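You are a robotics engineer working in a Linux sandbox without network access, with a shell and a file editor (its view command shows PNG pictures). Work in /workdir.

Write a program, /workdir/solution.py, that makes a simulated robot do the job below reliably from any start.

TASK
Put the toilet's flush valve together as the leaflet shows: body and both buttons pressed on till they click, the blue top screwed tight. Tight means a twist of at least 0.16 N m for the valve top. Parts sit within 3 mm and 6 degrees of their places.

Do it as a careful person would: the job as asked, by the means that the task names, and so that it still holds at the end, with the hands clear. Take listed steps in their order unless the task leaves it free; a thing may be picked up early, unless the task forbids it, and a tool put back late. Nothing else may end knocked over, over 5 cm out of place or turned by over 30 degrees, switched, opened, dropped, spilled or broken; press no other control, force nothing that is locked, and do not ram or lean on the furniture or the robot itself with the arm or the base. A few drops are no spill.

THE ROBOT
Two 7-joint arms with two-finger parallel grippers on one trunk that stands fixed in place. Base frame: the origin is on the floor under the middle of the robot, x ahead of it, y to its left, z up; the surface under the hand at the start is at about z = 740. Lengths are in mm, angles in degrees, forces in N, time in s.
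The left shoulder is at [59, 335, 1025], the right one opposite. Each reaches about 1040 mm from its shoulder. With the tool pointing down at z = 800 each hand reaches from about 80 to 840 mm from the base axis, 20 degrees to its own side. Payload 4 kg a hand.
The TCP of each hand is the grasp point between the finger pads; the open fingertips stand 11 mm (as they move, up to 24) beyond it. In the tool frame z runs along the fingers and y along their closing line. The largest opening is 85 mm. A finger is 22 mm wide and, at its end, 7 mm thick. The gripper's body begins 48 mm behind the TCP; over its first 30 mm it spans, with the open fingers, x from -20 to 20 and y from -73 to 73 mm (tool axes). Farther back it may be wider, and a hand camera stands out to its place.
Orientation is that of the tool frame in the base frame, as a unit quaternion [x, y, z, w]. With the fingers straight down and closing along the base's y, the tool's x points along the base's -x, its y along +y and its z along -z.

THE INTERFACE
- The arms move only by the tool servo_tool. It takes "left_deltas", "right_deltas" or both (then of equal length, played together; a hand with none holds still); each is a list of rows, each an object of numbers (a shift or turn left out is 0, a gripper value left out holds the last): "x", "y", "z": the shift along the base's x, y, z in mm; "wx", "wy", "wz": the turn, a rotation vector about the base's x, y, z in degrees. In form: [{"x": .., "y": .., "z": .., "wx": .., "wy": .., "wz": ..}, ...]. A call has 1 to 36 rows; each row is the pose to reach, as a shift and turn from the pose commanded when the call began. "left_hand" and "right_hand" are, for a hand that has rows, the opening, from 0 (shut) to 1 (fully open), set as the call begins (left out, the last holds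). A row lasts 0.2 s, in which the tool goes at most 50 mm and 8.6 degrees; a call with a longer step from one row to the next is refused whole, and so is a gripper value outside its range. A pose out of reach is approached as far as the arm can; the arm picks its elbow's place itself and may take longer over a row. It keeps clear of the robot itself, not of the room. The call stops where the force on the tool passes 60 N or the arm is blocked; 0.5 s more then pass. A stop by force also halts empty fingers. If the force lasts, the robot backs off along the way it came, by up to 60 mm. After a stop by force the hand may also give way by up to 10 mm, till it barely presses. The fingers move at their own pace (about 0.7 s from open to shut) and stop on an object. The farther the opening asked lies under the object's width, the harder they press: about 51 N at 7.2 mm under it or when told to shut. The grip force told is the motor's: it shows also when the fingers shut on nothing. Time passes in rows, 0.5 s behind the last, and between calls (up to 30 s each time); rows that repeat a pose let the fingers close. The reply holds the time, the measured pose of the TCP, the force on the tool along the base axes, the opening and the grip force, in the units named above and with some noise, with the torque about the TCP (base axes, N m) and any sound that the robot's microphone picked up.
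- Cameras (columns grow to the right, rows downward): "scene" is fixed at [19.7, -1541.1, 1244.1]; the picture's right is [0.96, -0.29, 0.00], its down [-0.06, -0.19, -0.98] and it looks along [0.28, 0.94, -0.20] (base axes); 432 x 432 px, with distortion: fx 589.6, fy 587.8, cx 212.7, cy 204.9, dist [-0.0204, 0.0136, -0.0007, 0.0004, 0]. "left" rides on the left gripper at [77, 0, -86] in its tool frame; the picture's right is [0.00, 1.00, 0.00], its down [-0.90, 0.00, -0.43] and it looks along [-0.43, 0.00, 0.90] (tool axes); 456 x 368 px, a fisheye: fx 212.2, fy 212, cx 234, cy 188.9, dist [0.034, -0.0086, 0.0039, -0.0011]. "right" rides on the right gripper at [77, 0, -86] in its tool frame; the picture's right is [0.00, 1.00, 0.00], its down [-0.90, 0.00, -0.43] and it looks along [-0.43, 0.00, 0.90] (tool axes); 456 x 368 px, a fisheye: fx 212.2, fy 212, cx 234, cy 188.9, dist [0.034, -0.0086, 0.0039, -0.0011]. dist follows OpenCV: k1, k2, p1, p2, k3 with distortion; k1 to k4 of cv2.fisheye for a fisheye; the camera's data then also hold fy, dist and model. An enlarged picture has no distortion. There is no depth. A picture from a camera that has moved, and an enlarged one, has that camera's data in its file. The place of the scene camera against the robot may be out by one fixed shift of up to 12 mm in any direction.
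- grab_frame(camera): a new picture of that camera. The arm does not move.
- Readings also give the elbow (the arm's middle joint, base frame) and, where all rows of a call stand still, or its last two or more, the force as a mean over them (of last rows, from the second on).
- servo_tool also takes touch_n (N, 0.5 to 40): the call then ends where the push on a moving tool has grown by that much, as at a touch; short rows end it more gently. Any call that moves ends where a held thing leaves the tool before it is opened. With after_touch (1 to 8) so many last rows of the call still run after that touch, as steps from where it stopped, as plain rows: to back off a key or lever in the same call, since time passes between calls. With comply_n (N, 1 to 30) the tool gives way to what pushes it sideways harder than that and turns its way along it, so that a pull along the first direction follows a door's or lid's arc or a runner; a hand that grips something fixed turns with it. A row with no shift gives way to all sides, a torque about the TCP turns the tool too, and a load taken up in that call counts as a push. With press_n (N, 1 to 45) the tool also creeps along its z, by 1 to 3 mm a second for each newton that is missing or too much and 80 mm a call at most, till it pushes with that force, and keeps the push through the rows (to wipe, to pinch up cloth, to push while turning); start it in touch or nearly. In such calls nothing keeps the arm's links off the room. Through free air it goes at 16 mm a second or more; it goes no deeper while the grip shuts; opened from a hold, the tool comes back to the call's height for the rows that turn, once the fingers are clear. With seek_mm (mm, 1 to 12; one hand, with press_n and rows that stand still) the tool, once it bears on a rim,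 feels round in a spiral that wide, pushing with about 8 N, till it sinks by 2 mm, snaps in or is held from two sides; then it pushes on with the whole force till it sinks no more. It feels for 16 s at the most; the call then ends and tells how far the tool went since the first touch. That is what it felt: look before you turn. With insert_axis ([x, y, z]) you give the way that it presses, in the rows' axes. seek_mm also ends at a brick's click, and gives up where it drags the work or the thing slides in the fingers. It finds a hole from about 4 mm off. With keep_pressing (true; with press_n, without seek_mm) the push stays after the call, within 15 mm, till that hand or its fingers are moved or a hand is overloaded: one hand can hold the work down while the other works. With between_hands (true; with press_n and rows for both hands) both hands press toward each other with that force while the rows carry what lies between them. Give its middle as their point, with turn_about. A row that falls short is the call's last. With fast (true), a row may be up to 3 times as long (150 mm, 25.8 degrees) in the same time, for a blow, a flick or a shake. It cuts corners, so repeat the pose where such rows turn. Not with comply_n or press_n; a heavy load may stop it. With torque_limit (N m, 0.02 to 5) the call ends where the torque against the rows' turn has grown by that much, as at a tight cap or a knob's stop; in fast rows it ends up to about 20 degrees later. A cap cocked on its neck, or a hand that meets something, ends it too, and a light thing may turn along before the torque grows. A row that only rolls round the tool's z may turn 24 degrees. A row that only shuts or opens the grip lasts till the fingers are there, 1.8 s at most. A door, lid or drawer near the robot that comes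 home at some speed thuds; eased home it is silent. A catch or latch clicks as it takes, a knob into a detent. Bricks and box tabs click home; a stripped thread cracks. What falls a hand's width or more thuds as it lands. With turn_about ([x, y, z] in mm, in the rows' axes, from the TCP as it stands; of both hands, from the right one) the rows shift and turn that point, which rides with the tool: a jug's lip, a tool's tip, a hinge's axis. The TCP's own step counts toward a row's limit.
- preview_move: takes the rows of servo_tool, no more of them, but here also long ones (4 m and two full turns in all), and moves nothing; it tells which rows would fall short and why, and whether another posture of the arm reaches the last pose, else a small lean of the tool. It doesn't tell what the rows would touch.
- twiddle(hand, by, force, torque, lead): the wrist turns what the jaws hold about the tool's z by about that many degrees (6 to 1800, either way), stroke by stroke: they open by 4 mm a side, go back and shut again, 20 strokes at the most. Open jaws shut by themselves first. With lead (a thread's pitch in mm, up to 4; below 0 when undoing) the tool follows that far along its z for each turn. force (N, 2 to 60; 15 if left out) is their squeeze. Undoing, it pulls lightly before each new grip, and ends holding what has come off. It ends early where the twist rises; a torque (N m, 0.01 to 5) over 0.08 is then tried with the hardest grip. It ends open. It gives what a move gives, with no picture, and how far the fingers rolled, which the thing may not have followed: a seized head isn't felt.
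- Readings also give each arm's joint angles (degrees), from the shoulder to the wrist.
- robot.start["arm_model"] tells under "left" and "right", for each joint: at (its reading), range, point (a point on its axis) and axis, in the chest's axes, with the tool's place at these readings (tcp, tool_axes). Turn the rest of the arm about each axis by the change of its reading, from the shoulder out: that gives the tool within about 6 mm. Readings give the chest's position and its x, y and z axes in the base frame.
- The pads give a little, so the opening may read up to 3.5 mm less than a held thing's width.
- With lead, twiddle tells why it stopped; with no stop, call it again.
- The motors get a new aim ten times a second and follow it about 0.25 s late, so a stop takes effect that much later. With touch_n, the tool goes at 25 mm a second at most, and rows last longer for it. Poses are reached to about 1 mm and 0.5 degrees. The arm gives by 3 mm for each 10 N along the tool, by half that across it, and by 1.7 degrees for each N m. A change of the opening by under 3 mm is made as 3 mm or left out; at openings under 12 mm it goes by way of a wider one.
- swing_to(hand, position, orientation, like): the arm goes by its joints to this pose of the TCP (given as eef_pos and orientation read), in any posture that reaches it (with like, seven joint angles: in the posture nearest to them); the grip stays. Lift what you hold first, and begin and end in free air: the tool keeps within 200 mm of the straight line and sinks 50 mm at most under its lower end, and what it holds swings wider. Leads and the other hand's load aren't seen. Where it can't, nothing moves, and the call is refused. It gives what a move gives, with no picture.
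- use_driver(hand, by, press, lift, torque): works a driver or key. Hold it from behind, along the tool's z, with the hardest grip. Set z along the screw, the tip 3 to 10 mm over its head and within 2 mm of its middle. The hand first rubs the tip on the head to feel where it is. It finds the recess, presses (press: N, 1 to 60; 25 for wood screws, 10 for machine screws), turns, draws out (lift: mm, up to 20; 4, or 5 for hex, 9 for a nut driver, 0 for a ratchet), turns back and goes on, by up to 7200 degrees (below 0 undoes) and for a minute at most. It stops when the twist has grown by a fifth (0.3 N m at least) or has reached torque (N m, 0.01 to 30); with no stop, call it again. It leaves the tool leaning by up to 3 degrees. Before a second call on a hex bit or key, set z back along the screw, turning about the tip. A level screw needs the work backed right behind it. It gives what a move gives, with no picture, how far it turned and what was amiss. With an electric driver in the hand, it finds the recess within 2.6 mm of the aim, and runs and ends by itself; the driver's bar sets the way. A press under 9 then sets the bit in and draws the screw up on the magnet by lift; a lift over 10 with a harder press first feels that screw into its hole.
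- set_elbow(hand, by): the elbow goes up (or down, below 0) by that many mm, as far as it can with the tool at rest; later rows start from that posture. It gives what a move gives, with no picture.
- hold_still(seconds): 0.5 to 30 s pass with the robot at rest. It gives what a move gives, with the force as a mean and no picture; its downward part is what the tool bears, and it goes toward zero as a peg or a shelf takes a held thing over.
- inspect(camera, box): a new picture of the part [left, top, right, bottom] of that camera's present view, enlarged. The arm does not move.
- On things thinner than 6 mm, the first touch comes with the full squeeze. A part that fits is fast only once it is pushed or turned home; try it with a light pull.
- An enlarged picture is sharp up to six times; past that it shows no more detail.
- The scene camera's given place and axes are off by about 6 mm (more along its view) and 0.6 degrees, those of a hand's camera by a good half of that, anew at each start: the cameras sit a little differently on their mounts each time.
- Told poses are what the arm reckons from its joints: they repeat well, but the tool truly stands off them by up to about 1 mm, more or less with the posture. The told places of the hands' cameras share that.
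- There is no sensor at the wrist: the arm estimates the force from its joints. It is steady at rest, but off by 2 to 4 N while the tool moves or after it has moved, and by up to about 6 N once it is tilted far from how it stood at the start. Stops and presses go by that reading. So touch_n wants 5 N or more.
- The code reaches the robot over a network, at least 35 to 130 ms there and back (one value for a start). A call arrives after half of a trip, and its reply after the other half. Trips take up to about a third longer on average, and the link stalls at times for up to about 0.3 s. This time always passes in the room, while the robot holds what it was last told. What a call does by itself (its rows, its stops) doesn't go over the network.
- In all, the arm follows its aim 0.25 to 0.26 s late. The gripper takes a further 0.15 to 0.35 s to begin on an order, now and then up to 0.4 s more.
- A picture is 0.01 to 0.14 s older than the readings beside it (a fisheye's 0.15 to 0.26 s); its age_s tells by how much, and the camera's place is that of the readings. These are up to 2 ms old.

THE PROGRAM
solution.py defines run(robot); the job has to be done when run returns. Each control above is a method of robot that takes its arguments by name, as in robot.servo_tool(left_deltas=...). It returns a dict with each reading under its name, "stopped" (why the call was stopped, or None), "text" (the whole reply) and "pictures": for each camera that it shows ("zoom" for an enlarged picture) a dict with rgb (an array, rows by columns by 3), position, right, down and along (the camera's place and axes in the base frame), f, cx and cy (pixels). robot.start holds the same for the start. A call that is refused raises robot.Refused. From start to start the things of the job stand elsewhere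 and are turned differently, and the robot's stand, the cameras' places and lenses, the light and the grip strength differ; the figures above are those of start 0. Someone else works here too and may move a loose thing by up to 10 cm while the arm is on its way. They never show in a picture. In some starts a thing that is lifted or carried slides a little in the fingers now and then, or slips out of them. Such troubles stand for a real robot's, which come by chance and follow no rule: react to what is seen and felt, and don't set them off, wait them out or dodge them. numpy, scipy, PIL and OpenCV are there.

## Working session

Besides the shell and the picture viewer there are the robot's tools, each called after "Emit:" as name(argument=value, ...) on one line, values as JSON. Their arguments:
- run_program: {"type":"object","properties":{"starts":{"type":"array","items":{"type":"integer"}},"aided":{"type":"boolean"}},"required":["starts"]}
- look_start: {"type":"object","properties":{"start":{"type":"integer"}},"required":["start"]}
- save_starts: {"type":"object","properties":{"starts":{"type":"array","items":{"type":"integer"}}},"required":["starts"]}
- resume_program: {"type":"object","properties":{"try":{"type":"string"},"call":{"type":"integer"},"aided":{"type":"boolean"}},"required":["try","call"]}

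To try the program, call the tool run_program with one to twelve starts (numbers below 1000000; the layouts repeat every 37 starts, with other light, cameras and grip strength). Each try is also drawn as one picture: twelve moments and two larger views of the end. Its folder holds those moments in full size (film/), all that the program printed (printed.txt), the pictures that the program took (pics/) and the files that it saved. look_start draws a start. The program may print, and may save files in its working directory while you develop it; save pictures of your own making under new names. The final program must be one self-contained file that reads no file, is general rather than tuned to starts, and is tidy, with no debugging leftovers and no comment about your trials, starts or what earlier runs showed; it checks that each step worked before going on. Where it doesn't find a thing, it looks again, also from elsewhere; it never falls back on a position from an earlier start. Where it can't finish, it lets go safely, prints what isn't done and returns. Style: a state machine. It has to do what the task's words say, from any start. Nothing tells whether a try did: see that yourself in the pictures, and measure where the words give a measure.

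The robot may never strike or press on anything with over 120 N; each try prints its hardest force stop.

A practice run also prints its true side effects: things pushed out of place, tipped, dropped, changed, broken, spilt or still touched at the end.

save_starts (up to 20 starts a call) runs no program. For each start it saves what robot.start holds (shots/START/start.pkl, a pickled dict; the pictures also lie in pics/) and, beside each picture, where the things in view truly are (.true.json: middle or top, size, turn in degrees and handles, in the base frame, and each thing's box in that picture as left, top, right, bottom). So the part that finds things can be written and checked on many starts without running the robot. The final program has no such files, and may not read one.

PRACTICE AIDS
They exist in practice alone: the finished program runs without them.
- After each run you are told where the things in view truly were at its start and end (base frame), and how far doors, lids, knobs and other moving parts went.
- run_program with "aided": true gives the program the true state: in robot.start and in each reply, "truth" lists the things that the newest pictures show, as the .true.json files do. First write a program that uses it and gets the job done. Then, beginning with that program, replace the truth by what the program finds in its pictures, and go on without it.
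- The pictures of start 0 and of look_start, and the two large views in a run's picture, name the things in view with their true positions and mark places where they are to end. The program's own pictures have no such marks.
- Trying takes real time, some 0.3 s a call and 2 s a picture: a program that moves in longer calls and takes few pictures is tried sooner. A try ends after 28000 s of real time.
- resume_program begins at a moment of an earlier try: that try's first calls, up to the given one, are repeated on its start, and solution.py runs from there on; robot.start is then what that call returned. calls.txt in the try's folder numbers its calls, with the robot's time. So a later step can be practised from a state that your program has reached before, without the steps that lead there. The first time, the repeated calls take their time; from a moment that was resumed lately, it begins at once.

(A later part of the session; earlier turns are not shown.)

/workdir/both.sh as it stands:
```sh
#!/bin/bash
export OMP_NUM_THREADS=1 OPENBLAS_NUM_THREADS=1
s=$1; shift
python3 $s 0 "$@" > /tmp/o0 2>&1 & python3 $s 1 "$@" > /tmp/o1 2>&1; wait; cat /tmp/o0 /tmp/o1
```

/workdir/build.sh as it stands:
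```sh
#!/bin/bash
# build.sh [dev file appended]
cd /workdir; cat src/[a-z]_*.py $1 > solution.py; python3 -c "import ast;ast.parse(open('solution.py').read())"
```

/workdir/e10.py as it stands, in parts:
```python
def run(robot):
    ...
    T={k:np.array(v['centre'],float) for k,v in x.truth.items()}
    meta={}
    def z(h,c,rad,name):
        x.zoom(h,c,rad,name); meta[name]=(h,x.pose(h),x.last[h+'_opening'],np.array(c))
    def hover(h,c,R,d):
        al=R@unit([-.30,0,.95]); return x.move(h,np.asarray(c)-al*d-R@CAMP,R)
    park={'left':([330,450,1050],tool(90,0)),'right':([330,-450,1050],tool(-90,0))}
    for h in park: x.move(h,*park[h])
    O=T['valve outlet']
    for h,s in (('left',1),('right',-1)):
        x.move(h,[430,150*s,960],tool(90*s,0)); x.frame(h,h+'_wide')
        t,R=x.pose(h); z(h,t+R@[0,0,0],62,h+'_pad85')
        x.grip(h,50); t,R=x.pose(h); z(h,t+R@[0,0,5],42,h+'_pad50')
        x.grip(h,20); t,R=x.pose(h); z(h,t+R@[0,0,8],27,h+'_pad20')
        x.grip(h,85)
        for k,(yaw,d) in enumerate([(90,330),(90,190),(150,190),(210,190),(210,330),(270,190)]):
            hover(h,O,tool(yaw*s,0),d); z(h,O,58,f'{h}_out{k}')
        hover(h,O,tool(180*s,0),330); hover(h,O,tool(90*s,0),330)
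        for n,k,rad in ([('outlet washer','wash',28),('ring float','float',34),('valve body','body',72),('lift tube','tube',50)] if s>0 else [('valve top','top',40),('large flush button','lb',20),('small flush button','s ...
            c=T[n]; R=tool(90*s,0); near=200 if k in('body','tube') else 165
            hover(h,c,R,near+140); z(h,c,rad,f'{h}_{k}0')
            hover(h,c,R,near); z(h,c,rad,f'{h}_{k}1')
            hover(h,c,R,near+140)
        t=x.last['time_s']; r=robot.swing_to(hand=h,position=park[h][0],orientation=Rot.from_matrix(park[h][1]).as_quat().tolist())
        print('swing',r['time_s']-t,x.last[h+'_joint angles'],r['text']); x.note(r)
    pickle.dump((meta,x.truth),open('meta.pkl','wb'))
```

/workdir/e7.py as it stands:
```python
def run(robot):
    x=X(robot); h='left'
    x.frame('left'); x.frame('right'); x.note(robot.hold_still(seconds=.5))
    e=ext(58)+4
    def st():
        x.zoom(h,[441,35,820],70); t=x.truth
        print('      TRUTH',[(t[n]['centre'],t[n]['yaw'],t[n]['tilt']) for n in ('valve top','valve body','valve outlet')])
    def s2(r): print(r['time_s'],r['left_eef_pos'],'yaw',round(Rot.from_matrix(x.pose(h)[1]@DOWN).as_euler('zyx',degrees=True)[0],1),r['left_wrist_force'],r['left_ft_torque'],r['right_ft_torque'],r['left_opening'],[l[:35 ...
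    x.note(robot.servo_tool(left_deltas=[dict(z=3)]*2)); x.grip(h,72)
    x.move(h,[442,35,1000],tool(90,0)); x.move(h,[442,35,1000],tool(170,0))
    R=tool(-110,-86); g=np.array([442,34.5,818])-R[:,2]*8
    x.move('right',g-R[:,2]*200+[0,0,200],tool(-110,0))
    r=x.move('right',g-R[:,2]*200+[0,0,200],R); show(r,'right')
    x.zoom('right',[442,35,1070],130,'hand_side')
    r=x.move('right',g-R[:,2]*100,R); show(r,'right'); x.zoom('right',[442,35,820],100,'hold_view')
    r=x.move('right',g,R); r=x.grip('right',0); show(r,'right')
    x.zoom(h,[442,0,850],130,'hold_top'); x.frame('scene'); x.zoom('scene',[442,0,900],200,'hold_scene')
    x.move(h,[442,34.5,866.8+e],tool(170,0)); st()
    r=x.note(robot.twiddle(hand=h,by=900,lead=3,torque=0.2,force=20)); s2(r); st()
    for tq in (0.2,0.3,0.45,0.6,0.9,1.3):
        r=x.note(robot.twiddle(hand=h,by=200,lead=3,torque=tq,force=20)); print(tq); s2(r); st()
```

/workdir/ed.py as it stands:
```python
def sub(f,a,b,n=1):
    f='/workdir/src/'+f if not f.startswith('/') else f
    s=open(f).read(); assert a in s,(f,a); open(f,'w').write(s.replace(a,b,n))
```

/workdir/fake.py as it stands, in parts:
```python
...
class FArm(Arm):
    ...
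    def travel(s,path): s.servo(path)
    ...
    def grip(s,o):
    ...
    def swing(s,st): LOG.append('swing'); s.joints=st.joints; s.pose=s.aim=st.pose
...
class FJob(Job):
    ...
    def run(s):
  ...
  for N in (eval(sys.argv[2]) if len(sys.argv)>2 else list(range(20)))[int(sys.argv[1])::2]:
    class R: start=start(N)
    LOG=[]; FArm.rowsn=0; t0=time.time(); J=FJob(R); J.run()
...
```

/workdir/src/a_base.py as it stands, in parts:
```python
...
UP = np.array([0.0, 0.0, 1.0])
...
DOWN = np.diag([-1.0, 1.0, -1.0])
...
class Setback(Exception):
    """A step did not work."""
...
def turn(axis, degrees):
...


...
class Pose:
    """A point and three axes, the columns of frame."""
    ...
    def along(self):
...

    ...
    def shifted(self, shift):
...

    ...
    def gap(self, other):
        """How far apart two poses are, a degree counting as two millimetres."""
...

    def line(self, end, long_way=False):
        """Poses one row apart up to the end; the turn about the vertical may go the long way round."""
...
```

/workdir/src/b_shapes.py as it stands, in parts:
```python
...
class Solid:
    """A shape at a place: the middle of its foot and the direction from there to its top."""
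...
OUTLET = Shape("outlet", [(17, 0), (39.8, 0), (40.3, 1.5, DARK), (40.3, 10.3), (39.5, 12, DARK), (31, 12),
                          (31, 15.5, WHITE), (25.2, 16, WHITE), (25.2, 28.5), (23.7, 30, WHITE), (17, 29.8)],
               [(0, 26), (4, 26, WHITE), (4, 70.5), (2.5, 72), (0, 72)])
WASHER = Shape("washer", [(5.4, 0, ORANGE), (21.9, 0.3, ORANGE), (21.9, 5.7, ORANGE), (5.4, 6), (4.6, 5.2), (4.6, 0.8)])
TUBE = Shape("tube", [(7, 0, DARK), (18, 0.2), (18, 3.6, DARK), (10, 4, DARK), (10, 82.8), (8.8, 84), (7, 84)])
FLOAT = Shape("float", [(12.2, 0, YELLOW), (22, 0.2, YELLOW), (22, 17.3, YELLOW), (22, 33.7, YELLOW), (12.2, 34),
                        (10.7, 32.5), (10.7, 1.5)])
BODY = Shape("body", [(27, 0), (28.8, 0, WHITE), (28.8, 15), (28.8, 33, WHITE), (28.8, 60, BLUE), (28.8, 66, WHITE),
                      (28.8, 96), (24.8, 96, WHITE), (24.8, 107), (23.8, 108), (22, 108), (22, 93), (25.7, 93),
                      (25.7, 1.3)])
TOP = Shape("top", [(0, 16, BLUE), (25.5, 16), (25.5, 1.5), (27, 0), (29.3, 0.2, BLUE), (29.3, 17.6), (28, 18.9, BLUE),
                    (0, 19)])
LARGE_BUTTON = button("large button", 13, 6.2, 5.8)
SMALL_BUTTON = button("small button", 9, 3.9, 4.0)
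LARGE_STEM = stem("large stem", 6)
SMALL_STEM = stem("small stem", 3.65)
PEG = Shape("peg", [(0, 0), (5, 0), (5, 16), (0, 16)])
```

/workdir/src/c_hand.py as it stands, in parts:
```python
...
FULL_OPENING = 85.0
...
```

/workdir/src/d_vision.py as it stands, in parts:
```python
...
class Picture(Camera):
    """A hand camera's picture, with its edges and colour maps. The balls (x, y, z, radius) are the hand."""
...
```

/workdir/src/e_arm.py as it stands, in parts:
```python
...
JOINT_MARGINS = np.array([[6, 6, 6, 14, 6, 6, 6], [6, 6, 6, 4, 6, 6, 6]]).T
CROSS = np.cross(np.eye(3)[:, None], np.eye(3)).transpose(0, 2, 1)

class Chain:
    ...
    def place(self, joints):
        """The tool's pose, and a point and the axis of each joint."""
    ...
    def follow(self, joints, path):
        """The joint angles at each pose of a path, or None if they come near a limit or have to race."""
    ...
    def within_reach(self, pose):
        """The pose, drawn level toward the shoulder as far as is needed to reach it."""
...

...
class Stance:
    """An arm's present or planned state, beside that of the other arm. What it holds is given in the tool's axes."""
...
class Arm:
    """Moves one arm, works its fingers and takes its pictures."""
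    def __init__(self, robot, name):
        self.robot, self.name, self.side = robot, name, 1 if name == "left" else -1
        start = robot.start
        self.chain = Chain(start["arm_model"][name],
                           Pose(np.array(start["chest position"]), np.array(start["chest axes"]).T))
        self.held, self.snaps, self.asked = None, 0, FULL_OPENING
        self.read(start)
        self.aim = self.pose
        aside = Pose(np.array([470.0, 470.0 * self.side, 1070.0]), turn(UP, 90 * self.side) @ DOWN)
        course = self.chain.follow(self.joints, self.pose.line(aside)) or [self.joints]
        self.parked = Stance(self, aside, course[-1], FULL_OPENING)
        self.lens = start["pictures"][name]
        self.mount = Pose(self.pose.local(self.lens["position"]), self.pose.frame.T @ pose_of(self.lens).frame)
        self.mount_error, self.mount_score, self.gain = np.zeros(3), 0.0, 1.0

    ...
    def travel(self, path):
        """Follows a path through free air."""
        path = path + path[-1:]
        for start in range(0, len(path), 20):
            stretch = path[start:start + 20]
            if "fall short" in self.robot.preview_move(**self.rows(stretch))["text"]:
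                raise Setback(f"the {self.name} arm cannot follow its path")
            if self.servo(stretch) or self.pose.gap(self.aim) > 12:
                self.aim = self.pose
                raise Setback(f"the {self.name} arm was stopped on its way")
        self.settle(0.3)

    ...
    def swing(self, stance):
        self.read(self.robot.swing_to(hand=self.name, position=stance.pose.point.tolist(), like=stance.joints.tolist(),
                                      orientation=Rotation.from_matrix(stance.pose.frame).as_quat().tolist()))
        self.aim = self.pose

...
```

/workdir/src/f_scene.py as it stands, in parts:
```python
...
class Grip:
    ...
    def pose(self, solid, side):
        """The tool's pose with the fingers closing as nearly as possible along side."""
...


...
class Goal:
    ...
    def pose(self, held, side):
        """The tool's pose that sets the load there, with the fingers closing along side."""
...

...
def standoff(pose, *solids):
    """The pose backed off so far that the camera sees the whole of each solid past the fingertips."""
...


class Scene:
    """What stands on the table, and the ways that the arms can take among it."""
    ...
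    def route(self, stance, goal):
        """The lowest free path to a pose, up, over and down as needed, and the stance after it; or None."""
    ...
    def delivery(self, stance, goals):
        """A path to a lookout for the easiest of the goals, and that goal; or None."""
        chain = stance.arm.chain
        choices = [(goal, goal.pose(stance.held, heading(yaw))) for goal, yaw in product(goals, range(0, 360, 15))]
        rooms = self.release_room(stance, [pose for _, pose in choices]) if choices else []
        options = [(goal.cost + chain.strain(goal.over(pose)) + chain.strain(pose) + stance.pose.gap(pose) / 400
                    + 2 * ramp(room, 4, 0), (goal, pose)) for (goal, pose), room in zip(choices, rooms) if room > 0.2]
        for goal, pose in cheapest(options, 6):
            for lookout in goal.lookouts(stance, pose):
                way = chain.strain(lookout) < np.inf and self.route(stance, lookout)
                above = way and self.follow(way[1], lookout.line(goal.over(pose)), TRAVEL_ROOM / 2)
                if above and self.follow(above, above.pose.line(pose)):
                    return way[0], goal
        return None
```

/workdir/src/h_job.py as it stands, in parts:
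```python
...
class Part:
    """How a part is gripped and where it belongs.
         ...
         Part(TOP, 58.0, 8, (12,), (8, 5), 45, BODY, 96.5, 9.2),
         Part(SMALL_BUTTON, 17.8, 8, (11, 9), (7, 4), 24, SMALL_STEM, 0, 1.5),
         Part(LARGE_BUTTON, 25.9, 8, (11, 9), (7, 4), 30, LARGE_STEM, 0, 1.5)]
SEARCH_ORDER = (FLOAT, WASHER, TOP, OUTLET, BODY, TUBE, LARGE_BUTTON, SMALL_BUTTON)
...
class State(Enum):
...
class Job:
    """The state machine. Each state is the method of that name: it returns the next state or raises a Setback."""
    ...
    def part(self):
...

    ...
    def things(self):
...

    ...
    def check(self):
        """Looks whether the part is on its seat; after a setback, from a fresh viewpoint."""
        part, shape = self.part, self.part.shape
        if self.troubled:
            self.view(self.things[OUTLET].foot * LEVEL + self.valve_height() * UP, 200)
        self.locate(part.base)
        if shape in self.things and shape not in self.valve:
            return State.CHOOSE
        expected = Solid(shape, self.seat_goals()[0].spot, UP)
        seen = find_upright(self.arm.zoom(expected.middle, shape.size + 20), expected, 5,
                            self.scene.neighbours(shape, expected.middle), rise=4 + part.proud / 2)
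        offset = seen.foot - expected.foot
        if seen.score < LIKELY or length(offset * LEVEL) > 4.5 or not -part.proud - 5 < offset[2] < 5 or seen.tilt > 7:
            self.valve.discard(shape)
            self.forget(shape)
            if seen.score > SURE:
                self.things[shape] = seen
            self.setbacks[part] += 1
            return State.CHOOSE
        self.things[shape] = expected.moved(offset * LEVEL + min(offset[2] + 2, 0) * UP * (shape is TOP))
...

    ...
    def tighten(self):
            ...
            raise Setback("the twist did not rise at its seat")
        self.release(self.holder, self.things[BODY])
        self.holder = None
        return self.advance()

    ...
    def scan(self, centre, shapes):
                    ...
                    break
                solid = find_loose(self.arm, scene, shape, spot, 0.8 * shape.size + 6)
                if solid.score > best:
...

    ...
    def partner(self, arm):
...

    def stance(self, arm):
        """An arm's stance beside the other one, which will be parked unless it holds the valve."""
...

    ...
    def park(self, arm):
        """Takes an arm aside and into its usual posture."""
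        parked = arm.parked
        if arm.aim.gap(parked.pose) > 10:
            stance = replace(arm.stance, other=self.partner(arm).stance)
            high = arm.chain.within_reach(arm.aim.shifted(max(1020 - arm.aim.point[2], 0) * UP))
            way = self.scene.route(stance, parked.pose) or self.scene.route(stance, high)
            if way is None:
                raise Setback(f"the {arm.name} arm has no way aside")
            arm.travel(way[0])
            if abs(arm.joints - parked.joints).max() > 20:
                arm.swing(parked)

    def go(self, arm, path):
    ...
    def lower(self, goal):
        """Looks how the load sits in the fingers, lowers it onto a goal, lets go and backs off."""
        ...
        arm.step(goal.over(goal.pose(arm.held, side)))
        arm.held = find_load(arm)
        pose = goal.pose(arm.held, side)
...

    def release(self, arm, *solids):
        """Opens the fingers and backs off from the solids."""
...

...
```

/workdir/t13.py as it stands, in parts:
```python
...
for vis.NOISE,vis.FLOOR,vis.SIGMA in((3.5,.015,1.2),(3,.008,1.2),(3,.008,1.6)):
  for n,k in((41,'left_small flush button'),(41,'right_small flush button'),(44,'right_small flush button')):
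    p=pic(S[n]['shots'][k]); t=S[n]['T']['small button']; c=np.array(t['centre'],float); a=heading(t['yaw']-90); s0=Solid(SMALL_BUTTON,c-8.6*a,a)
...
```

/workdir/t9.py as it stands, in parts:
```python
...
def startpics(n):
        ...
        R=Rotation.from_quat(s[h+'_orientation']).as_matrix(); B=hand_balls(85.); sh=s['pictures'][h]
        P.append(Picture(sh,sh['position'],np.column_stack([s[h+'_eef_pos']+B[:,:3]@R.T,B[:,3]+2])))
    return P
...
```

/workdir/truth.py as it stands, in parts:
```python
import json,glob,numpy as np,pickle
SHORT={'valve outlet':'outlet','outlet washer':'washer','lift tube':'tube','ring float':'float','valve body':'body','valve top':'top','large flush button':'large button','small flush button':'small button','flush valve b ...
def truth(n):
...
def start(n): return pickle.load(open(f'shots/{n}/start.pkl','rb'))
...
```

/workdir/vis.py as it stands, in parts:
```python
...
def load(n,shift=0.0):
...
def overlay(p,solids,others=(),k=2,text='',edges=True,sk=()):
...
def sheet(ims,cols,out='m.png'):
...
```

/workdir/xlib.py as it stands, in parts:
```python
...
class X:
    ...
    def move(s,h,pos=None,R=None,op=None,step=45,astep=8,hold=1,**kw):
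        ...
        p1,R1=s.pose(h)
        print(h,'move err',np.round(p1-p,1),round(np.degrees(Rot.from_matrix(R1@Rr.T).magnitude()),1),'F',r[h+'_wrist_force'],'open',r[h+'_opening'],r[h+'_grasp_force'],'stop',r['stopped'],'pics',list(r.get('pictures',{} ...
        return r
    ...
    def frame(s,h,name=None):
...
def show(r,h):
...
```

```bash
cd /workdir && python3 - <<'E'
from ed import sub
sub('e_arm.py','''        aside = Pose(np.array([470.0, 470.0 * self.side, 1070.0]), turn(UP, 90 * self.side) @ DOWN)
        course = self.chain.follow(self.joints, self.pose.line(aside)) or [self.joints]
        self.parked = Stance(self, aside, course[-1], FULL_OPENING)
''','''        self.parked = Stance(self, self.chain.place(PARK_JOINTS)[0], PARK_JOINTS, FULL_OPENING)
''')
sub('e_arm.py','CROSS = np','PARK_JOINTS = np.array([-18.0, 17.0, 0.0, 82.0, 0.0, 81.0, 108.0])\nCROSS = np')
sub('/workdir/fake.py','class R: start=start(N)','class R: start=start(N); Refused=KeyError')
E
python3 - <<'E'
from vis import *
from truth import start
for n in (0,2,16):
    class R: start=start(n)
    for h in('left','right'):
        a=Arm(R,h); print(a.parked.pose.point.round(),a.parked.pose.frame[:,0].round(2),a.parked.pose.along.round(2))
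E
./both.sh fake.py
```

```text
[ 472.  463. 1069.] [ 0. -1. -0.] [ 0.  0. -1.]
[ 473. -462. 1068.] [-0.  1. -0.] [ 0. -0. -1.]
[ 473.  463. 1069.] [ 0. -1.  0.] [-0. -0. -1.]
[ 473. -463. 1069.] [-0.  1. -0.] [ 0. -0. -1.]
[ 473.  463. 1069.] [-0. -1. -0.] [ 0.  0. -1.]
[ 473. -463. 1069.] [-0.  1.  0.] [-0.  0. -1.]
0 was:r0 tub:r0 flo:l0 bod:l60 top:l0 hold:l sma:r0 lar:r0  231s cpu6
2 was:r0 tub:r0 flo:r0 bod:r60 top:r0 hold:r sma:r0 lar:r0 swing  236s cpu10
4 was:r0 tub:l0 flo:l0 bod:l75 !JOINTS [bod press: the left arm has no way aside] top:l0 hold:r sma:r75/4 lar:l-20  258s cpu13
6 swing was:l0 tub:l0 flo:l0 bod:r-60 swing top:l0 hold:l sma:r0 lar:l0  242s cpu7
8 was:r0 tub:r0 flo:r0 bod:r75 top:r0 hold:r swing sma:l0 lar:l0  234s cpu12
10 was:l0 tub:l0 flo:l0 bod:l-60 swing top:r0 hold:r swing sma:l0 lar:l-20/4  238s cpu9
12 swing was:r0 tub:r60 flo:r0 bod:r75 swing top:l0 hold:l sma:r0 lar:r0  249s cpu15
14 swing was:r0 tub:r0 flo:r0 bod:r-75 top:r0 hold:r [sma pick: the right arm has no way aside] [sma pick: the right arm has no way aside] finishing: the right arm has no way aside Not done: small button, large button. 177s cpu10
16 swing was:r0 tub:l20 flo:l0 bod:l-60 top:r45/5 hold:r swing sma:l20/4 lar:l20/4  242s cpu7
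18 swing out:r20 relay was:l0 tub:l45 flo:l20 bod:l60 top:r0 hold:r swing sma:l0 lar:r0  265s cpu6
1 swing was:r0 tub:r0 flo:r0 bod:l-60 swing top:r0 hold:l sma:r0 lar:r0  238s cpu7
3 swing was:r0 tub:l0 flo:l0 bod:l-60 top:l0 hold:l swing sma:r0 lar:r0  235s cpu9
5 was:r0 tub:r0 flo:r0 bod:r75 top:l0 hold:r sma:r0 lar:r0 swing  242s cpu7
7 swing swing was:l0 tub:l0 flo:l0 bod:r-60 swing top:r0 hold:r swing sma:l-75/4 lar:l0 swing  254s cpu6
9 swing was:r0 tub:r0 flo:l0 bod:l60 top:r0 hold:r sma:r0 lar:r0  236s cpu5
11 swing was:r0 tub:l0 flo:l0 bod:r-45 top:r0 hold:r sma:r-20/4 lar:r0  234s cpu5
13 swing was:r0 tub:r0 flo:r0 bod:r-60 top:r0 hold:r sma:r0 [lar pick: the right arm has no way aside] [lar pick: the right arm has no way aside] finishing: the right arm has no way aside Not done: large button. 208s cpu14
15 swing was:r0 tub:r0 flo:r0 bod:r-60 top:l0 hold:l swing sma:r0 lar:r0  233s cpu8
17 swing was:r0 tub:l0 flo:l0 bod:r75 top:r0 hold:r sma:l0 lar:l0  240s cpu6
19 was:r0 tub:r0 swing flo:l0 bod:l-75 top:l0 hold:l swing sma:r0 lar:r0  238s cpu9
```

```bash
cd /workdir && cat > dbg.py <<'E'
import fake,sys,vis
from fake import *
fake.DROP=int(sys.argv[2]) if len(sys.argv)>2 else 0
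opark=Job.park
def park(s,arm):
    try: opark(s,arm)
    except Setback:
        print(arm.name,arm.aim.point.round(),arm.aim.along.round(2),arm.aim.frame[:,0].round(2),arm.joints.round())
        st=replace(arm.stance,other=s.partner(arm).stance); sc=s.scene
        of=Scene.follow
        def f(self,stance,path,room=None):
            r=of(self,stance,path,room); j=stance.joints; why='ok'
            if not of(self,stance,path):
                why='links/arms'
                for i,p in enumerate(path):
                    c=arm.chain.follow(j,[p])
                    if c is None: why=f'joints at {i}/{len(path)} {j.round()}'; break
                    j=c[-1]
            elif not r: why='room'
            print('   ',why); return r
        Scene.follow=f; sc.route(st,arm.parked.pose); sc.route(st,arm.chain.within_reach(arm.aim.shifted(max(1020 - arm.aim.point[2], 0) * UP))); sys.exit()
FJob.park=park
fake.N=N=int(sys.argv[1])
class R: start=start(N); Refused=KeyError
fake.LOG=[]; fake.J=FJob(R); fake.J.run()
E
for n in 14 13 4; do python3 dbg.py $n | awk '!s[$0]++' | head -9; done
```

```text
right [ 471. -136.  824.] [-0.5   0.86 -0.07] [-0.03  0.06  1.  ] [  -7.   77.    1.   72.  125. -105.  -24.]
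    joints at 14/15 [  3.  19.  31.  85. 164. -83. -57.]
    joints at 15/16 [  1.  19.  29.  84. 165. -83. -58.]
    joints at 4/19 [  -8.   59.   -0.   79.  122. -111.  -35.]
    joints at 4/22 [  -8.   59.   -0.   79.  122. -110.  -34.]
    joints at 4/24 [  -8.   60.   -0.   79.  123. -110.  -34.]
    joints at 4/26 [  -8.   59.   -0.   79.  122. -110.  -34.]
    joints at 4/29 [  -8.   59.   -0.   79.  122. -111.  -35.]
    joints at 3/46 [  -7.   71.    1.   76.  124. -106.  -27.]
right [497. -81. 958.] [ 0.  0. -1.] [0.87 0.5  0.  ] [169. -60.  89.  84.  60.  94. -45.]
    joints at 6/10 [138. -62.  68.  92.  59. 108.   6.]
    joints at 8/13 [143. -59.  69.  88.  58. 108.  -2.]
    joints at 2/14 [171. -55.  87.  75.  56. 101. -40.]
    joints at 2/17 [171. -55.  87.  75.  56. 101. -41.]
    joints at 2/19 [171. -55.  87.  75.  56. 101. -41.]
    joints at 2/21 [171. -55.  87.  75.  56. 101. -40.]
    joints at 3/23 [171. -51.  85.  71.  53. 106. -39.]
    joints at 21/38 [ 139.  -29.  114.   92.   27.   77. -165.]
left [440.  55. 869.] [ 0.    0.97 -0.26] [-0.    0.26  0.97] [  68.   77.   36.   62.   16.  102. -133.]
    joints at 0/27 [  68.   77.   36.   62.   16.  102. -133.]
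    joints at 0/28 [  68.   77.   36.   62.   16.  102. -133.]
    joints at 0/31 [  68.   77.   36.   62.   16.  102. -133.]
    joints at 0/34 [  68.   77.   36.   62.   16.  102. -133.]
    joints at 0/36 [  68.   77.   36.   62.   16.  102. -133.]
    joints at 0/38 [  68.   77.   36.   62.   16.  102. -133.]
    joints at 0/41 [  68.   77.   36.   62.   16.  102. -133.]
    joints at 0/4 [  68.   77.   36.   62.   16.  102. -133.]
```

```bash
cd /workdir && python3 - <<'E'
from ed import sub
sub('h_job.py','''        """Takes an arm aside and into its usual posture."""
        parked = arm.parked
        if arm.aim.gap(parked.pose) > 10:
            stance = replace(arm.stance, other=self.partner(arm).stance)
            high = arm.chain.within_reach(arm.aim.shifted(max(1020 - arm.aim.point[2], 0) * UP))
            way = self.scene.route(stance, parked.pose) or self.scene.route(stance, high)
            if way is None:
                raise Setback(f"the {arm.name} arm has no way aside")
            arm.travel(way[0])
            if abs(arm.joints - parked.joints).max() > 20:
                arm.swing(parked)
''','''        """Takes an arm aside, or well up on the way there, and swings it into its usual posture if need be."""
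        parked, stance = arm.parked, replace(arm.stance, other=self.partner(arm).stance)
        if arm.aim.gap(parked.pose) > 10:
            high = arm.aim.shifted(max(1010 - arm.aim.point[2], 0) * UP)
            ways = (self.scene.route(stance, pose) for pose in [*high.line(parked.pose)[::-1], high])
            way = next(filter(None, ways), None)
            if way is None:
                raise Setback(f"the {arm.name} arm has no way aside")
            arm.travel(way[0])
        if arm.aim.gap(parked.pose) > 10 or abs(arm.joints - parked.joints).max() > 30:
            arm.swing(parked)
''')
sub('h_job.py','''        self.release(self.holder, self.things[BODY])
        self.holder = None
        return''','''        holder, self.holder = self.holder, None
        self.release(holder, self.things[BODY])
        self.park(holder)
        return''')
sub('f_scene.py','if above and self.follow(above, above.pose.line(pose)):','if above and self.follow(above, above.pose.line(pose) + pose.line(standoff(pose, pose.place(stance.held)))):')
E
./both.sh fake.py | grep -v "^[0-9]* [a-z: 0-9/-]*s cpu[0-9]*$"; ./both.sh fake.py "list(range(20))" 1
```

```text
4 was:r0 tub:l0 flo:l0 (choose 8s) bod:l90 top:l0 hold:l swing sma:r-75/4 lar:l-20  254s cpu21
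0 was:r0/3.5 tub:r-135/9 relay tub:r-75/9 flo:r0 bod:l0 top:l120 relay top:l60 hold:l swing sma:r0 lar:l75/4 swing  303s cpu26
2 was:l0/3.5 (choose 12s) tub:r75/5 flo:r90 relay flo:r0 bod:r0 top:l-60 swing hold:r swing sma:l-90/4 [sma press: the left arm has no way aside] lar:l-75/4 swing  300s cpu45
4 was:r0/3.5 tub:r-135/9 relay tub:l-75/9 swing flo:r-60 bod:r-135 relay bod:r-60 top:l-75 hold:r (choose 8s) sma:l75/4 lar:l75  327s cpu38
6 swing was:r0/3.5 tub:r0 flo:r0 bod:r-135 relay bod:r-75 swing top:l60 hold:l sma:r90/4 swing lar:l0  267s cpu13
8 was:r0/3.5 tub:r-135/9 relay tub:r-75/9 flo:r0 bod:r0 top:r120 relay top:r60 swing hold:l sma:r0 lar:l90 swing  316s cpu24
10 was:l0/3.5 tub:l0 flo:l-60 bod:l0 top:l0 hold:l [sma choose: no arm can take it] [sma choose: no arm can take it] Not done: small button, large button. 177s cpu7
12 swing was:r0/3.5 tub:l-75/5 swing flo:r75 swing bod:l60 top:l-90 swing hold:r [sma choose: no arm can take it] [sma choose: no arm can take it] Not done: small button, large button. 219s cpu27
14 swing was:r0/3.5 tub:r-75/5 swing flo:l0 bod:l0 top:r0 hold:r [sma choose: no arm can take it] [sma choose: no arm can take it] Not done: small button, large button. 184s cpu8
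16 [was choose: no arm can take it] [was choose: no arm can take it] Not done: washer, tube, float, body, top, small button, large button. 13s cpu3
18 swing out:r20 relay [was choose: no arm can take it] [was choose: no arm can take it] Not done: washer, tube, float, body, top, small button, large button. 36s cpu4
1 swing was:r0/3.5 tub:r-75/9 flo:l75 bod:l20 swing top:r75 hold:l sma:l-75/4 swing lar:r75 relay lar:r0  281s cpu27
3 swing was:l0/3.5 tub:l-75/9 flo:l0 bod:l-135 relay [bod pick: the left arm has no way aside] (choose 12s) [bod pick: the left arm has no way aside] finishing: the left arm has no way aside Not done: body, top, small button, large button. 116s cpu29
5 was:l0/3.5 tub:l0 flo:l-60 bod:l-45 top:r-60 hold:r sma:r0 [lar choose: no arm can take it] [lar choose: no arm can take it] Not done: large button. 223s cpu8
7 swing swing was:r0/3.5 tub:r-75/5 flo:r0 bod:r-135 relay bod:r-45 top:l75 swing hold:r sma:l0 lar:l0  275s cpu19
9 swing was:l0/3.5 tub:l0 flo:l20 bod:l60 top:r0 hold:r [sma choose: no arm can take it] [sma choose: no arm can take it] Not done: small button, large button. 181s cpu7
11 swing was:r0/3.5 tub:r-75/5 flo:r0 bod:l0 top:l75 swing hold:r sma:r-75/4 lar:l75  256s cpu12
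13 swing was:r0/3.5 tub:r-135/9 relay tub:r-75/9 flo:r-60 !JOINTS [bod pick: the right arm has no way aside] [bod pick: the right arm has no way aside] finishing: the right arm has no way aside Not done: body, top, small button, large button. 116s cpu14
15 swing was:r0/3.5 tub:r75/5 flo:r60 swing bod:l-75 top:r0 hold:r swing sma:l-75/4 lar:l75 swing  266s cpu12
17 swing was:r0/3.5 tub:r0 flo:l75 swing bod:r60 top:r-135 relay top:r-75 hold:r [sma choose: no arm can take it] [sma choose: no arm can take it] Not done: small button, large button. 217s cpu14
19 was:r0/3.5 tub:r75/9 swing flo:l-45 bod:l0 top:r0 hold:r swing sma:r-75/4 lar:l-90  269s cpu18
```

```bash
cd /workdir && python3 - <<'E'
from ed import sub
sub('h_job.py','Part(SMALL_BUTTON, 17.8, 8, (11, 9),','Part(SMALL_BUTTON, 17.8, 8, (11, 8.5, 4),')
sub('h_job.py','Part(LARGE_BUTTON, 25.9, 8, (11, 9),','Part(LARGE_BUTTON, 25.9, 8, (11, 8.5, 4),')
E
cat > dev_log.py <<'E'


def run(robot):
    import pickle, time, traceback, os
    G=globals(); log=open('log.txt','w'); T={}; clock=[0.0]; recs=[]
    NAMES={'outlet':'valve outlet','washer':'outlet washer','tube':'lift tube','float':'ring float','body':'valve body','top':'valve top','large button':'large flush button','small button':'small flush button'}
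    def say(*a): print(*a,file=log,flush=True)
    def r1(v,n=1): return str(np.round(v,n).tolist()).replace(' ','')
    class Proxy:
        start=robot.start; Refused=robot.Refused
        def __getattr__(s,name):
            def call(**k):
                r=getattr(robot,name)(**k)
                for t in r.get('truth') or []: T[t['name']]=t
                clock[0]=r.get('time_s',clock[0])
                extra=[l[:110] for l in r['text'].splitlines() if l.startswith(('heard','fingers rolled','strokes','stopped:'))]
                if name=='preview_move' and 'fall short' in r['text']: extra=[r['text'][:300]]
                h='left' if 'left_deltas' in k or k.get('hand')=='left' else 'right'
                if r.get('stopped') or extra or name=='swing_to' or h+'_hand' in k and r[h+'_grasp_force']>2:
                    say(f'    {name} {h[0]}',str(r.get('stopped') or '')[24:75],*extra,*( [r1(r[h+'_eef_pos']),'F',r1(r[h+'_wrist_force'],0),'op',r[h+'_opening'],r[h+'_grasp_force']] if h+'_eef_pos' in r else []))
                return r
            return call
    def wrap(name):
        f=G[name]
        def g(*a,**k):
            t0=time.process_time(); res=f(*a,**k)
            for s in (res if isinstance(res,tuple) else [res]):
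                if name=='find_load': s=a[0].pose.place(s)
                t=T.get(NAMES.get(s.shape.name)); e=''
                if t: e='err '+r1(s.middle+(5*s.axis if s.shape is TOP else 0)-np.array(t['centre']))+f" tilt {s.tilt:.1f}/{t['tilt']}"
                say(f'  #{len(recs)} {name[5:]} {s.shape.name} {s.score:.2f} {r1(s.middle,0)} {e}')
                p=pics[-1]; recs.append(dict(shot=p[0],pose=(p[1].pose.point,p[1].pose.frame),balls=p[1].balls,gain=p[1].gain,solid=(s.shape.name,s.foot,s.axis,s.score),truth=t,
                    things=[(o.shape.name,o.foot,o.axis) for o in job.things.values()]+[(o.shape.name,o.foot,o.axis) for o in [a_.pose.place(a_.held) for a_ in job.arms if a_.held is not None]],fn=name))
            return res
        G[name]=g
    pics=[]; opic=Arm.picture
    def picture(self,shot):
        p=opic(self,shot); pics[:]=[(shot,p)]; return p
    Arm.picture=picture
    for n in ('find_loose','find_upright','find_load'): wrap(n)
    job=Job(Proxy())
    for st in State:
        def make(f,st):
            def g():
                say(f'{st.name} {job.part.shape.name if job.todo else ""} t={clock[0]:.0f} cpu={time.process_time():.0f}',
                    f'{job.plan.arm.name} lean {job.plan.grip.lean} h {job.plan.grip.height} d {job.plan.grip.depth}' if st is State.PICK else '')
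                try: return f()
                except (Setback,robot.Refused) as e: say('  !!',e); raise
                finally:
                    if st is State.SURVEY and job.scene: say('  mounts',[(round(a.mount_score,2),r1(a.mount_error),r1(a.gain,2)) for a in job.arms],'board',r1(job.scene.board.point),'leaf',r1(job.scene.leaflet.point,0),T.get('flush valve board',{}).get('centre'))
            return g
        setattr(job,st.name.lower(),make(getattr(job,st.name.lower()),st))
    try: job.run()
    except Exception:
        say(traceback.format_exc()); print(traceback.format_exc().splitlines()[-1])
    say('end t',clock[0])
    pickle.dump(recs,open('recs.pkl','wb'))
E
cat > show.py <<'E'
"""show.py run-prefix id id ... : overlays of logged fits"""
import sys,glob
from vis import *
ALL={s.name:s for s in (OUTLET,WASHER,TUBE,FLOAT,BODY,TOP,LARGE_BUTTON,SMALL_BUTTON,LARGE_STEM,SMALL_STEM,PEG)}
def recs(run): return pickle.load(open(sorted(glob.glob(f'runs/{run}*/recs.pkl'))[-1],'rb'))
def unpack(r):
    p=Picture(r['shot'],Pose(*r['pose']),r['balls'],r['gain']); n,f,a,sc=r['solid']
    return p,Solid(ALL[n],f,a,sc),[Solid(ALL[m],f,a) for m,f,a in r['things'] if m!=n]
if __name__=='__main__':
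    ims=[]
    for a in sys.argv[1:]:
        if '_' in a: R=recs(a); continue
        p,s,o=unpack(R[int(a)]); ims.append(overlay(p,[s],o,k=1,text=f'#{a} {s.shape.name} {s.score:.2f}',edges=False))
    sheet(ims,min(4,len(ims)))
E
./build.sh dev_log.py
```

```text
(no output)
```

Emit:
run_program(starts=[0], aided=true)

```text
start 0: the program ran to its end; ended at 483 s after 407 calls; force stops 2, the hardest at 69 N; side effects: none; picture: runs/016_start0/film.png
truly, at the start (base frame, mm): valve outlet middle [441.0, 35.0, 784.0], turned -133.0 degrees; outlet washer middle [373.0, 171.0, 759.0], turned -87.0 degrees; lift tube middle [554.0, 60.0, 790.0], turned -158.0 degrees; ring float middle [398.0, 268.0, 765.0], turned -87.0 degrees; valve body middle [491.0, 191.0, 777.0], turned -53.0 degrees; valve top middle [326.0, 56.0, 762.0], turned -106.0 degrees; large flush button middle [497.0, -178.0, 756.0], turned -57.0 degrees; small flush button middle [584.0, -150.0, 756.0], turned 166.0 degrees; flush valve board middle [450.0, 55.0, 752.0], turned -87.0 degrees; flush valve leaflet middle [774.0, -104.0, 873.0], turned -86.0 degrees
truly, at the end (base frame, mm): valve outlet middle [473.0, 21.0, 785.0], turned 57.0 degrees; outlet washer middle [464.0, 26.0, 784.0], turned -111.0 degrees; lift tube middle [423.0, 46.0, 780.0], turned 59.0 degrees; ring float middle [401.0, 56.0, 778.0], turned -104.0 degrees; valve body middle [442.0, 36.0, 782.0], turned 74.0 degrees; valve top middle [384.0, 65.0, 777.0], turned 63.0 degrees; large flush button middle [497.0, -178.0, 756.0], turned -57.0 degrees; small flush button middle [584.0, -151.0, 756.0], turned 166.0 degrees
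truly, parts that move: brown carton right top flap turns from 90 (shut) to 0 (open) degrees: -0 at the start, -0 to -0 on the way, -0 at the end; brown carton back wall turns from 90 (shut) to 0 (open) degrees: 178 at the start, 178 to 178 on the way, 178 at the end
washer, inserting: it did not come to rest at its place
washer, inserting: it has shifted in the fingers
washer, inserting: it did not come to rest at its place
washer, inserting: it has shifted in the fingers
washer, inserting: it did not come to rest at its place
float, checking: the valve is not in sight
body, pressing: the left hand was stopped
top, picking up: it is not where it was
top, picking up: it is not where it was
top, picking up: the left arm was stopped on its way
top, picking up: the left arm was stopped on its way
top, picking up: the left arm was stopped on its way
top, picking up: the left arm was stopped on its way
top, picking up: it is not where it was
top, picking up: it lies otherwise than it seemed
top, picking up: it is not where it was
top, inserting: the valve is not in sight
top, inserting: the valve is not in sight
Not done: top, small button, large button.
```

```bash
cd /workdir && cut -c1-170 runs/016_start0/log.txt | head -120
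```

```text
SURVEY outlet t=0 cpu=0 
  #0 loose float 0.90 [399.0,269.0,763.0] err [1.4,0.8,-1.6] tilt 0.4/0
  #1 loose washer 0.83 [375.0,172.0,757.0] err [2.2,1.0,-1.7] tilt 0.1/0
  #2 loose top 0.79 [328.0,57.0,756.0] err [2.2,1.0,-0.9] tilt 0.4/0
  #3 loose outlet 0.14 [580.0,83.0,785.0] err [139.1,47.7,1.4] tilt 89.4/0
  #4 loose outlet 0.60 [443.0,36.0,784.0] err [2.3,1.0,-0.3] tilt 0.4/0
  #5 loose body 0.80 [493.0,192.0,776.0] err [2.1,0.7,-1.0] tilt 89.5/90
  #6 loose tube 0.70 [559.0,60.0,782.0] err [4.6,-0.3,-8.1] tilt 1.1/0
  #7 loose large button 0.22 [267.0,46.0,753.0] err [-229.9,223.9,-2.6] tilt 89.0/0
  #8 loose large button 0.31 [677.0,92.0,754.0] err [180.2,270.4,-2.4] tilt 85.1/0
  #9 loose large button 0.22 [261.0,150.0,753.0] err [-235.6,328.1,-3.0] tilt 91.2/0
  #10 loose large button 0.33 [553.0,69.0,760.0] err [56.1,246.5,3.7] tilt 179.6/0
  #11 loose small button 0.30 [675.0,92.0,750.0] err [91.3,242.2,-6.4] tilt 95.4/0
  #12 loose small button 0.25 [268.0,153.0,748.0] err [-315.8,302.8,-7.7] tilt 90.9/0
  #13 loose small button 0.43 [556.0,73.0,757.0] err [-28.3,223.3,1.0] tilt 90.4/0
  #14 loose small button 0.30 [267.0,46.0,749.0] err [-316.9,195.6,-7.1] tilt 88.3/0
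  #15 loose large button 0.61 [497.0,-180.0,755.0] err [0.3,-1.7,-1.0] tilt 1.0/0
  #16 loose small button 0.55 [584.0,-151.0,755.0] err [0.1,-1.4,-0.8] tilt 1.2/0
  mounts [(np.float64(0.84), '[1.9,-1.1,1.5]', '[1.02,0.98,1.0]'), (np.float64(0.94), '[-2.3,0.4,8.9]', '[1.02,0.98,1.01]')] board [450.8,54.8,748.0] leaf [672.0,-107.0,7
CHOOSE outlet t=33 cpu=19 
CHOOSE washer t=33 cpu=19 
PICK washer t=33 cpu=19 right lean 0 h 5 d 4.5
  #17 loose washer 0.92 [373.0,171.0,758.0] err [0.3,0.3,-0.6] tilt 0.5/0
    servo_tool r  [373.7,171.5,778.2] F [-0.0,1.0,1.0] op 42.8 14.7
INSERT washer t=47 cpu=20 
  #18 upright outlet 0.76 [441.0,35.0,784.0] err [-0.1,-0.1,0.1] tilt 0.3/0
  #19 load washer 0.54 [441.0,33.0,835.0] err [0.6,-1.5,-2.3] tilt 1.0/1
    servo_tool r hand): the force on the tool changed by as much as  [440.5,37.3,840.3] F [0.0,-0.0,-0.0] op 42.8 14.1
    servo_tool r hand): the force on the tool changed by as much as  [440.7,37.3,835.3] F [-1.0,2.0,0.0] op 43.6 24.3
  !! it did not come to rest at its place
RECOVER washer t=58 cpu=20 
INSERT washer t=60 cpu=20 
  #20 upright outlet 0.78 [441.0,35.0,783.0] err [-0.5,0.6,-0.6] tilt 0.3/0
  #21 load washer 0.69 [440.0,36.0,842.0] err [0.7,0.3,0.1] tilt 42.3/43
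  !! it has shifted in the fingers
RECOVER washer t=62 cpu=21 
INSERT washer t=65 cpu=21 
SET_DOWN washer t=65 cpu=21 
  #22 load washer 0.73 [399.0,-108.0,785.0] err [0.1,0.0,-1.5] tilt 28.2/31
    servo_tool r  hand): the force on the tool changed by as much as [399.8,-110.6,777.3] F [-1.0,1.0,2.0] op 43.6 23.5
  #23 loose washer 0.72 [400.0,-112.0,751.0] err [-0.3,0.0,0.2] tilt 0.2/0
CHOOSE washer t=76 cpu=22 
PICK washer t=76 cpu=22 right lean 0 h 5 d 3.5
  #24 loose washer 0.85 [400.0,-112.0,751.0] err [-0.1,0.5,-0.1] tilt 0.4/0
    servo_tool r  [399.5,-111.4,772.1] F [0.0,1.0,1.0] op 42.8 13.4
INSERT washer t=86 cpu=22 
  #25 upright outlet 0.78 [441.0,35.0,784.0] err [0.1,1.1,-0.4] tilt 0.2/0
  #26 load washer 0.64 [441.0,33.0,834.0] err [0.2,-2.0,-2.8] tilt 0.3/1
    servo_tool r hand): the force on the tool changed by as much as  [441.0,37.7,842.2] F [0.0,1.0,1.0] op 42.4 13.6
    servo_tool r hand): the force on the tool changed by as much as  [441.2,38.4,836.5] F [-0.0,-1.0,1.0] op 43.2 16.1
  !! it did not come to rest at its place
RECOVER washer t=96 cpu=23 
INSERT washer t=98 cpu=23 
  #27 upright outlet 0.77 [441.0,33.0,784.0] err [-0.2,0.3,0.0] tilt 0.3/0
  #28 load washer 0.55 [441.0,33.0,842.0] err [0.2,-0.7,-0.4] tilt 29.8/47
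  !! it has shifted in the fingers
RECOVER washer t=100 cpu=23 
INSERT washer t=103 cpu=23 
SET_DOWN washer t=103 cpu=23 
  #29 load washer 0.78 [399.0,-107.0,788.0] err [0.6,0.5,-0.5] tilt 48.4/47
    servo_tool r  hand): the force on the tool changed by as much as [400.0,-112.6,778.3] F [0.0,-1.0,-0.0] op 43.2 17.1
  #30 loose washer 0.83 [400.0,-111.0,751.0] err [0.1,0.2,-0.3] tilt 0.2/0
CHOOSE washer t=114 cpu=24 
PICK washer t=114 cpu=24 right lean 0 h 5 d 3.5
  #31 loose washer 0.87 [400.0,-111.0,751.0] err [0.3,0.4,0.0] tilt 0.4/0
    servo_tool r  [400.3,-110.6,771.7] F [1.0,0.0,1.0] op 42.8 14.7
INSERT washer t=126 cpu=25 
  #32 upright outlet 0.72 [441.0,34.0,784.0] err [0.3,1.1,-0.1] tilt 0.4/0
  #33 load washer 0.68 [441.0,33.0,834.0] err [-0.3,-0.6,-2.9] tilt 1.4/0
    servo_tool r  hand): the force on the tool changed by as much as [442.2,35.2,841.5] F [0.0,1.0,-1.0] op 42.8 14.1
    servo_tool r hand): the force on the tool changed by as much as  [441.9,34.7,836.6] F [-0.0,2.0,2.0] op 43.9 19.3
  !! it did not come to rest at its place
RECOVER washer t=137 cpu=25 
INSERT washer t=139 cpu=25 
  #34 upright outlet 0.73 [441.0,34.0,784.0] err [0.1,1.3,-0.2] tilt 0.4/0
  #35 load washer 0.70 [441.0,35.0,841.0] err [0.3,0.8,-0.3] tilt 25.1/25
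    servo_tool r  hand): the force on the tool changed by as much as [435.5,27.6,801.8] F [-2.0,-0.0,2.0] op 43.9 19.2
CHECK washer t=151 cpu=26 
  #36 upright outlet 0.79 [441.0,34.0,784.0] err [0.1,0.4,0.2] tilt 0.2/0
  #37 upright washer 0.82 [441.0,34.0,782.0] err [0.5,0.8,0.5] tilt 5.1/0
CHOOSE tube t=151 cpu=26 
PICK tube t=151 cpu=27 right lean 0 h 66 d 14
  #38 loose tube 0.78 [554.0,61.0,789.0] err [-0.5,0.7,-1.1] tilt 0.3/0
    servo_tool r  [553.7,60.8,823.3] F [-0.0,1.0,-0.0] op 19.6 50.9
INSERT tube t=164 cpu=27 
  #39 upright outlet 0.74 [441.0,35.0,784.0] err [0.2,0.9,0.2] tilt 0.4/0
  #40 load tube 0.59 [441.0,34.0,876.0] err [0.0,0.2,-1.0] tilt 0.3/0
    servo_tool r  hand): the force on the tool changed by as much as [441.4,35.8,859.2] F [-0.0,1.0,1.0] op 19.6 51.0
CHECK tube t=176 cpu=28 
  #41 upright outlet 0.72 [441.0,35.0,784.0] err [0.4,0.4,0.2] tilt 0.5/0
  #42 upright tube 0.79 [441.0,35.0,825.0] err [-0.7,0.4,-1.5] tilt 0.2/0
CHOOSE float t=176 cpu=28 
PICK float t=176 cpu=28 left lean 0 h 24 d 12
  #43 loose float 0.91 [398.0,268.0,765.0] err [0.3,0.4,-0.4] tilt 0.5/0
    servo_tool l  [398.1,268.5,782.2] F [0.0,-1.0,0.0] op 43.9 18.8
INSERT float t=192 cpu=29 
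  #44 upright tube 0.69 [443.0,36.0,825.0] err [0.6,0.9,-0.7] tilt 0.6/0
  #45 load float 0.69 [443.0,35.0,898.0] err [-0.2,0.3,-0.7] tilt 1.1/1
    servo_tool l hand): the force on the tool changed by as much as  [443.3,36.3,822.2] F [-0.0,-1.0,1.0] op 43.6 19.4
CHECK float t=208 cpu=29 
  #46 upright tube 0.26 [442.0,36.0,827.0] err [0.4,1.4,0.9] tilt 0.7/0
  #47 upright tube 0.19 [374.0,142.0,826.0] err [-67.8,106.9,0.0] tilt 0.4/0
  !! the valve is not in sight
RECOVER float t=208 cpu=29 
CHECK float t=210 cpu=29 
  #48 upright tube 0.64 [443.0,36.0,826.0] err [1.3,0.8,-0.4] tilt 0.5/0
  #49 upright float 0.79 [444.0,37.0,804.0] err [1.1,0.5,-0.9] tilt 0.3/0
CHOOSE body t=212 cpu=30 
PICK body t=212 cpu=30 left lean 60 h 82 d 14
  #50 loose body 0.72 [483.0,185.0,777.0] err [-0.3,1.1,0.2] tilt 90.0/90
    servo_tool l  [501.7,160.5,782.0] F [-1.0,0.0,-0.0] op 57.1 49.5
INSERT body t=227 cpu=31 
  #51 upright outlet 0.33 [442.0,35.0,784.0] err [0.0,0.3,0.2] tilt 0.9/0
  #52 load body 0.42 [442.0,32.0,935.0] err [1.1,-2.6,-0.9] tilt 0.6/0
    servo_tool l and): the force on the tool changed by as much as w [441.9,42.3,850.0] F [2.0,-4.0,1.0] op 57.1 49.8
CHECK body t=248 cpu=31 
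  #53 upright outlet 0.44 [442.0,37.0,784.0] err [0.6,0.3,0.4] tilt 0.5/0
  #54 upright body 0.72 [441.0,36.0,820.0] err [0.3,-1.0,0.7] tilt 0.3/0
PRESS body t=248 cpu=32 
  #55 upright body 0.21 [439.0,37.0,820.0] err [-1.7,-0.5,0.6] tilt 1.0/0
```

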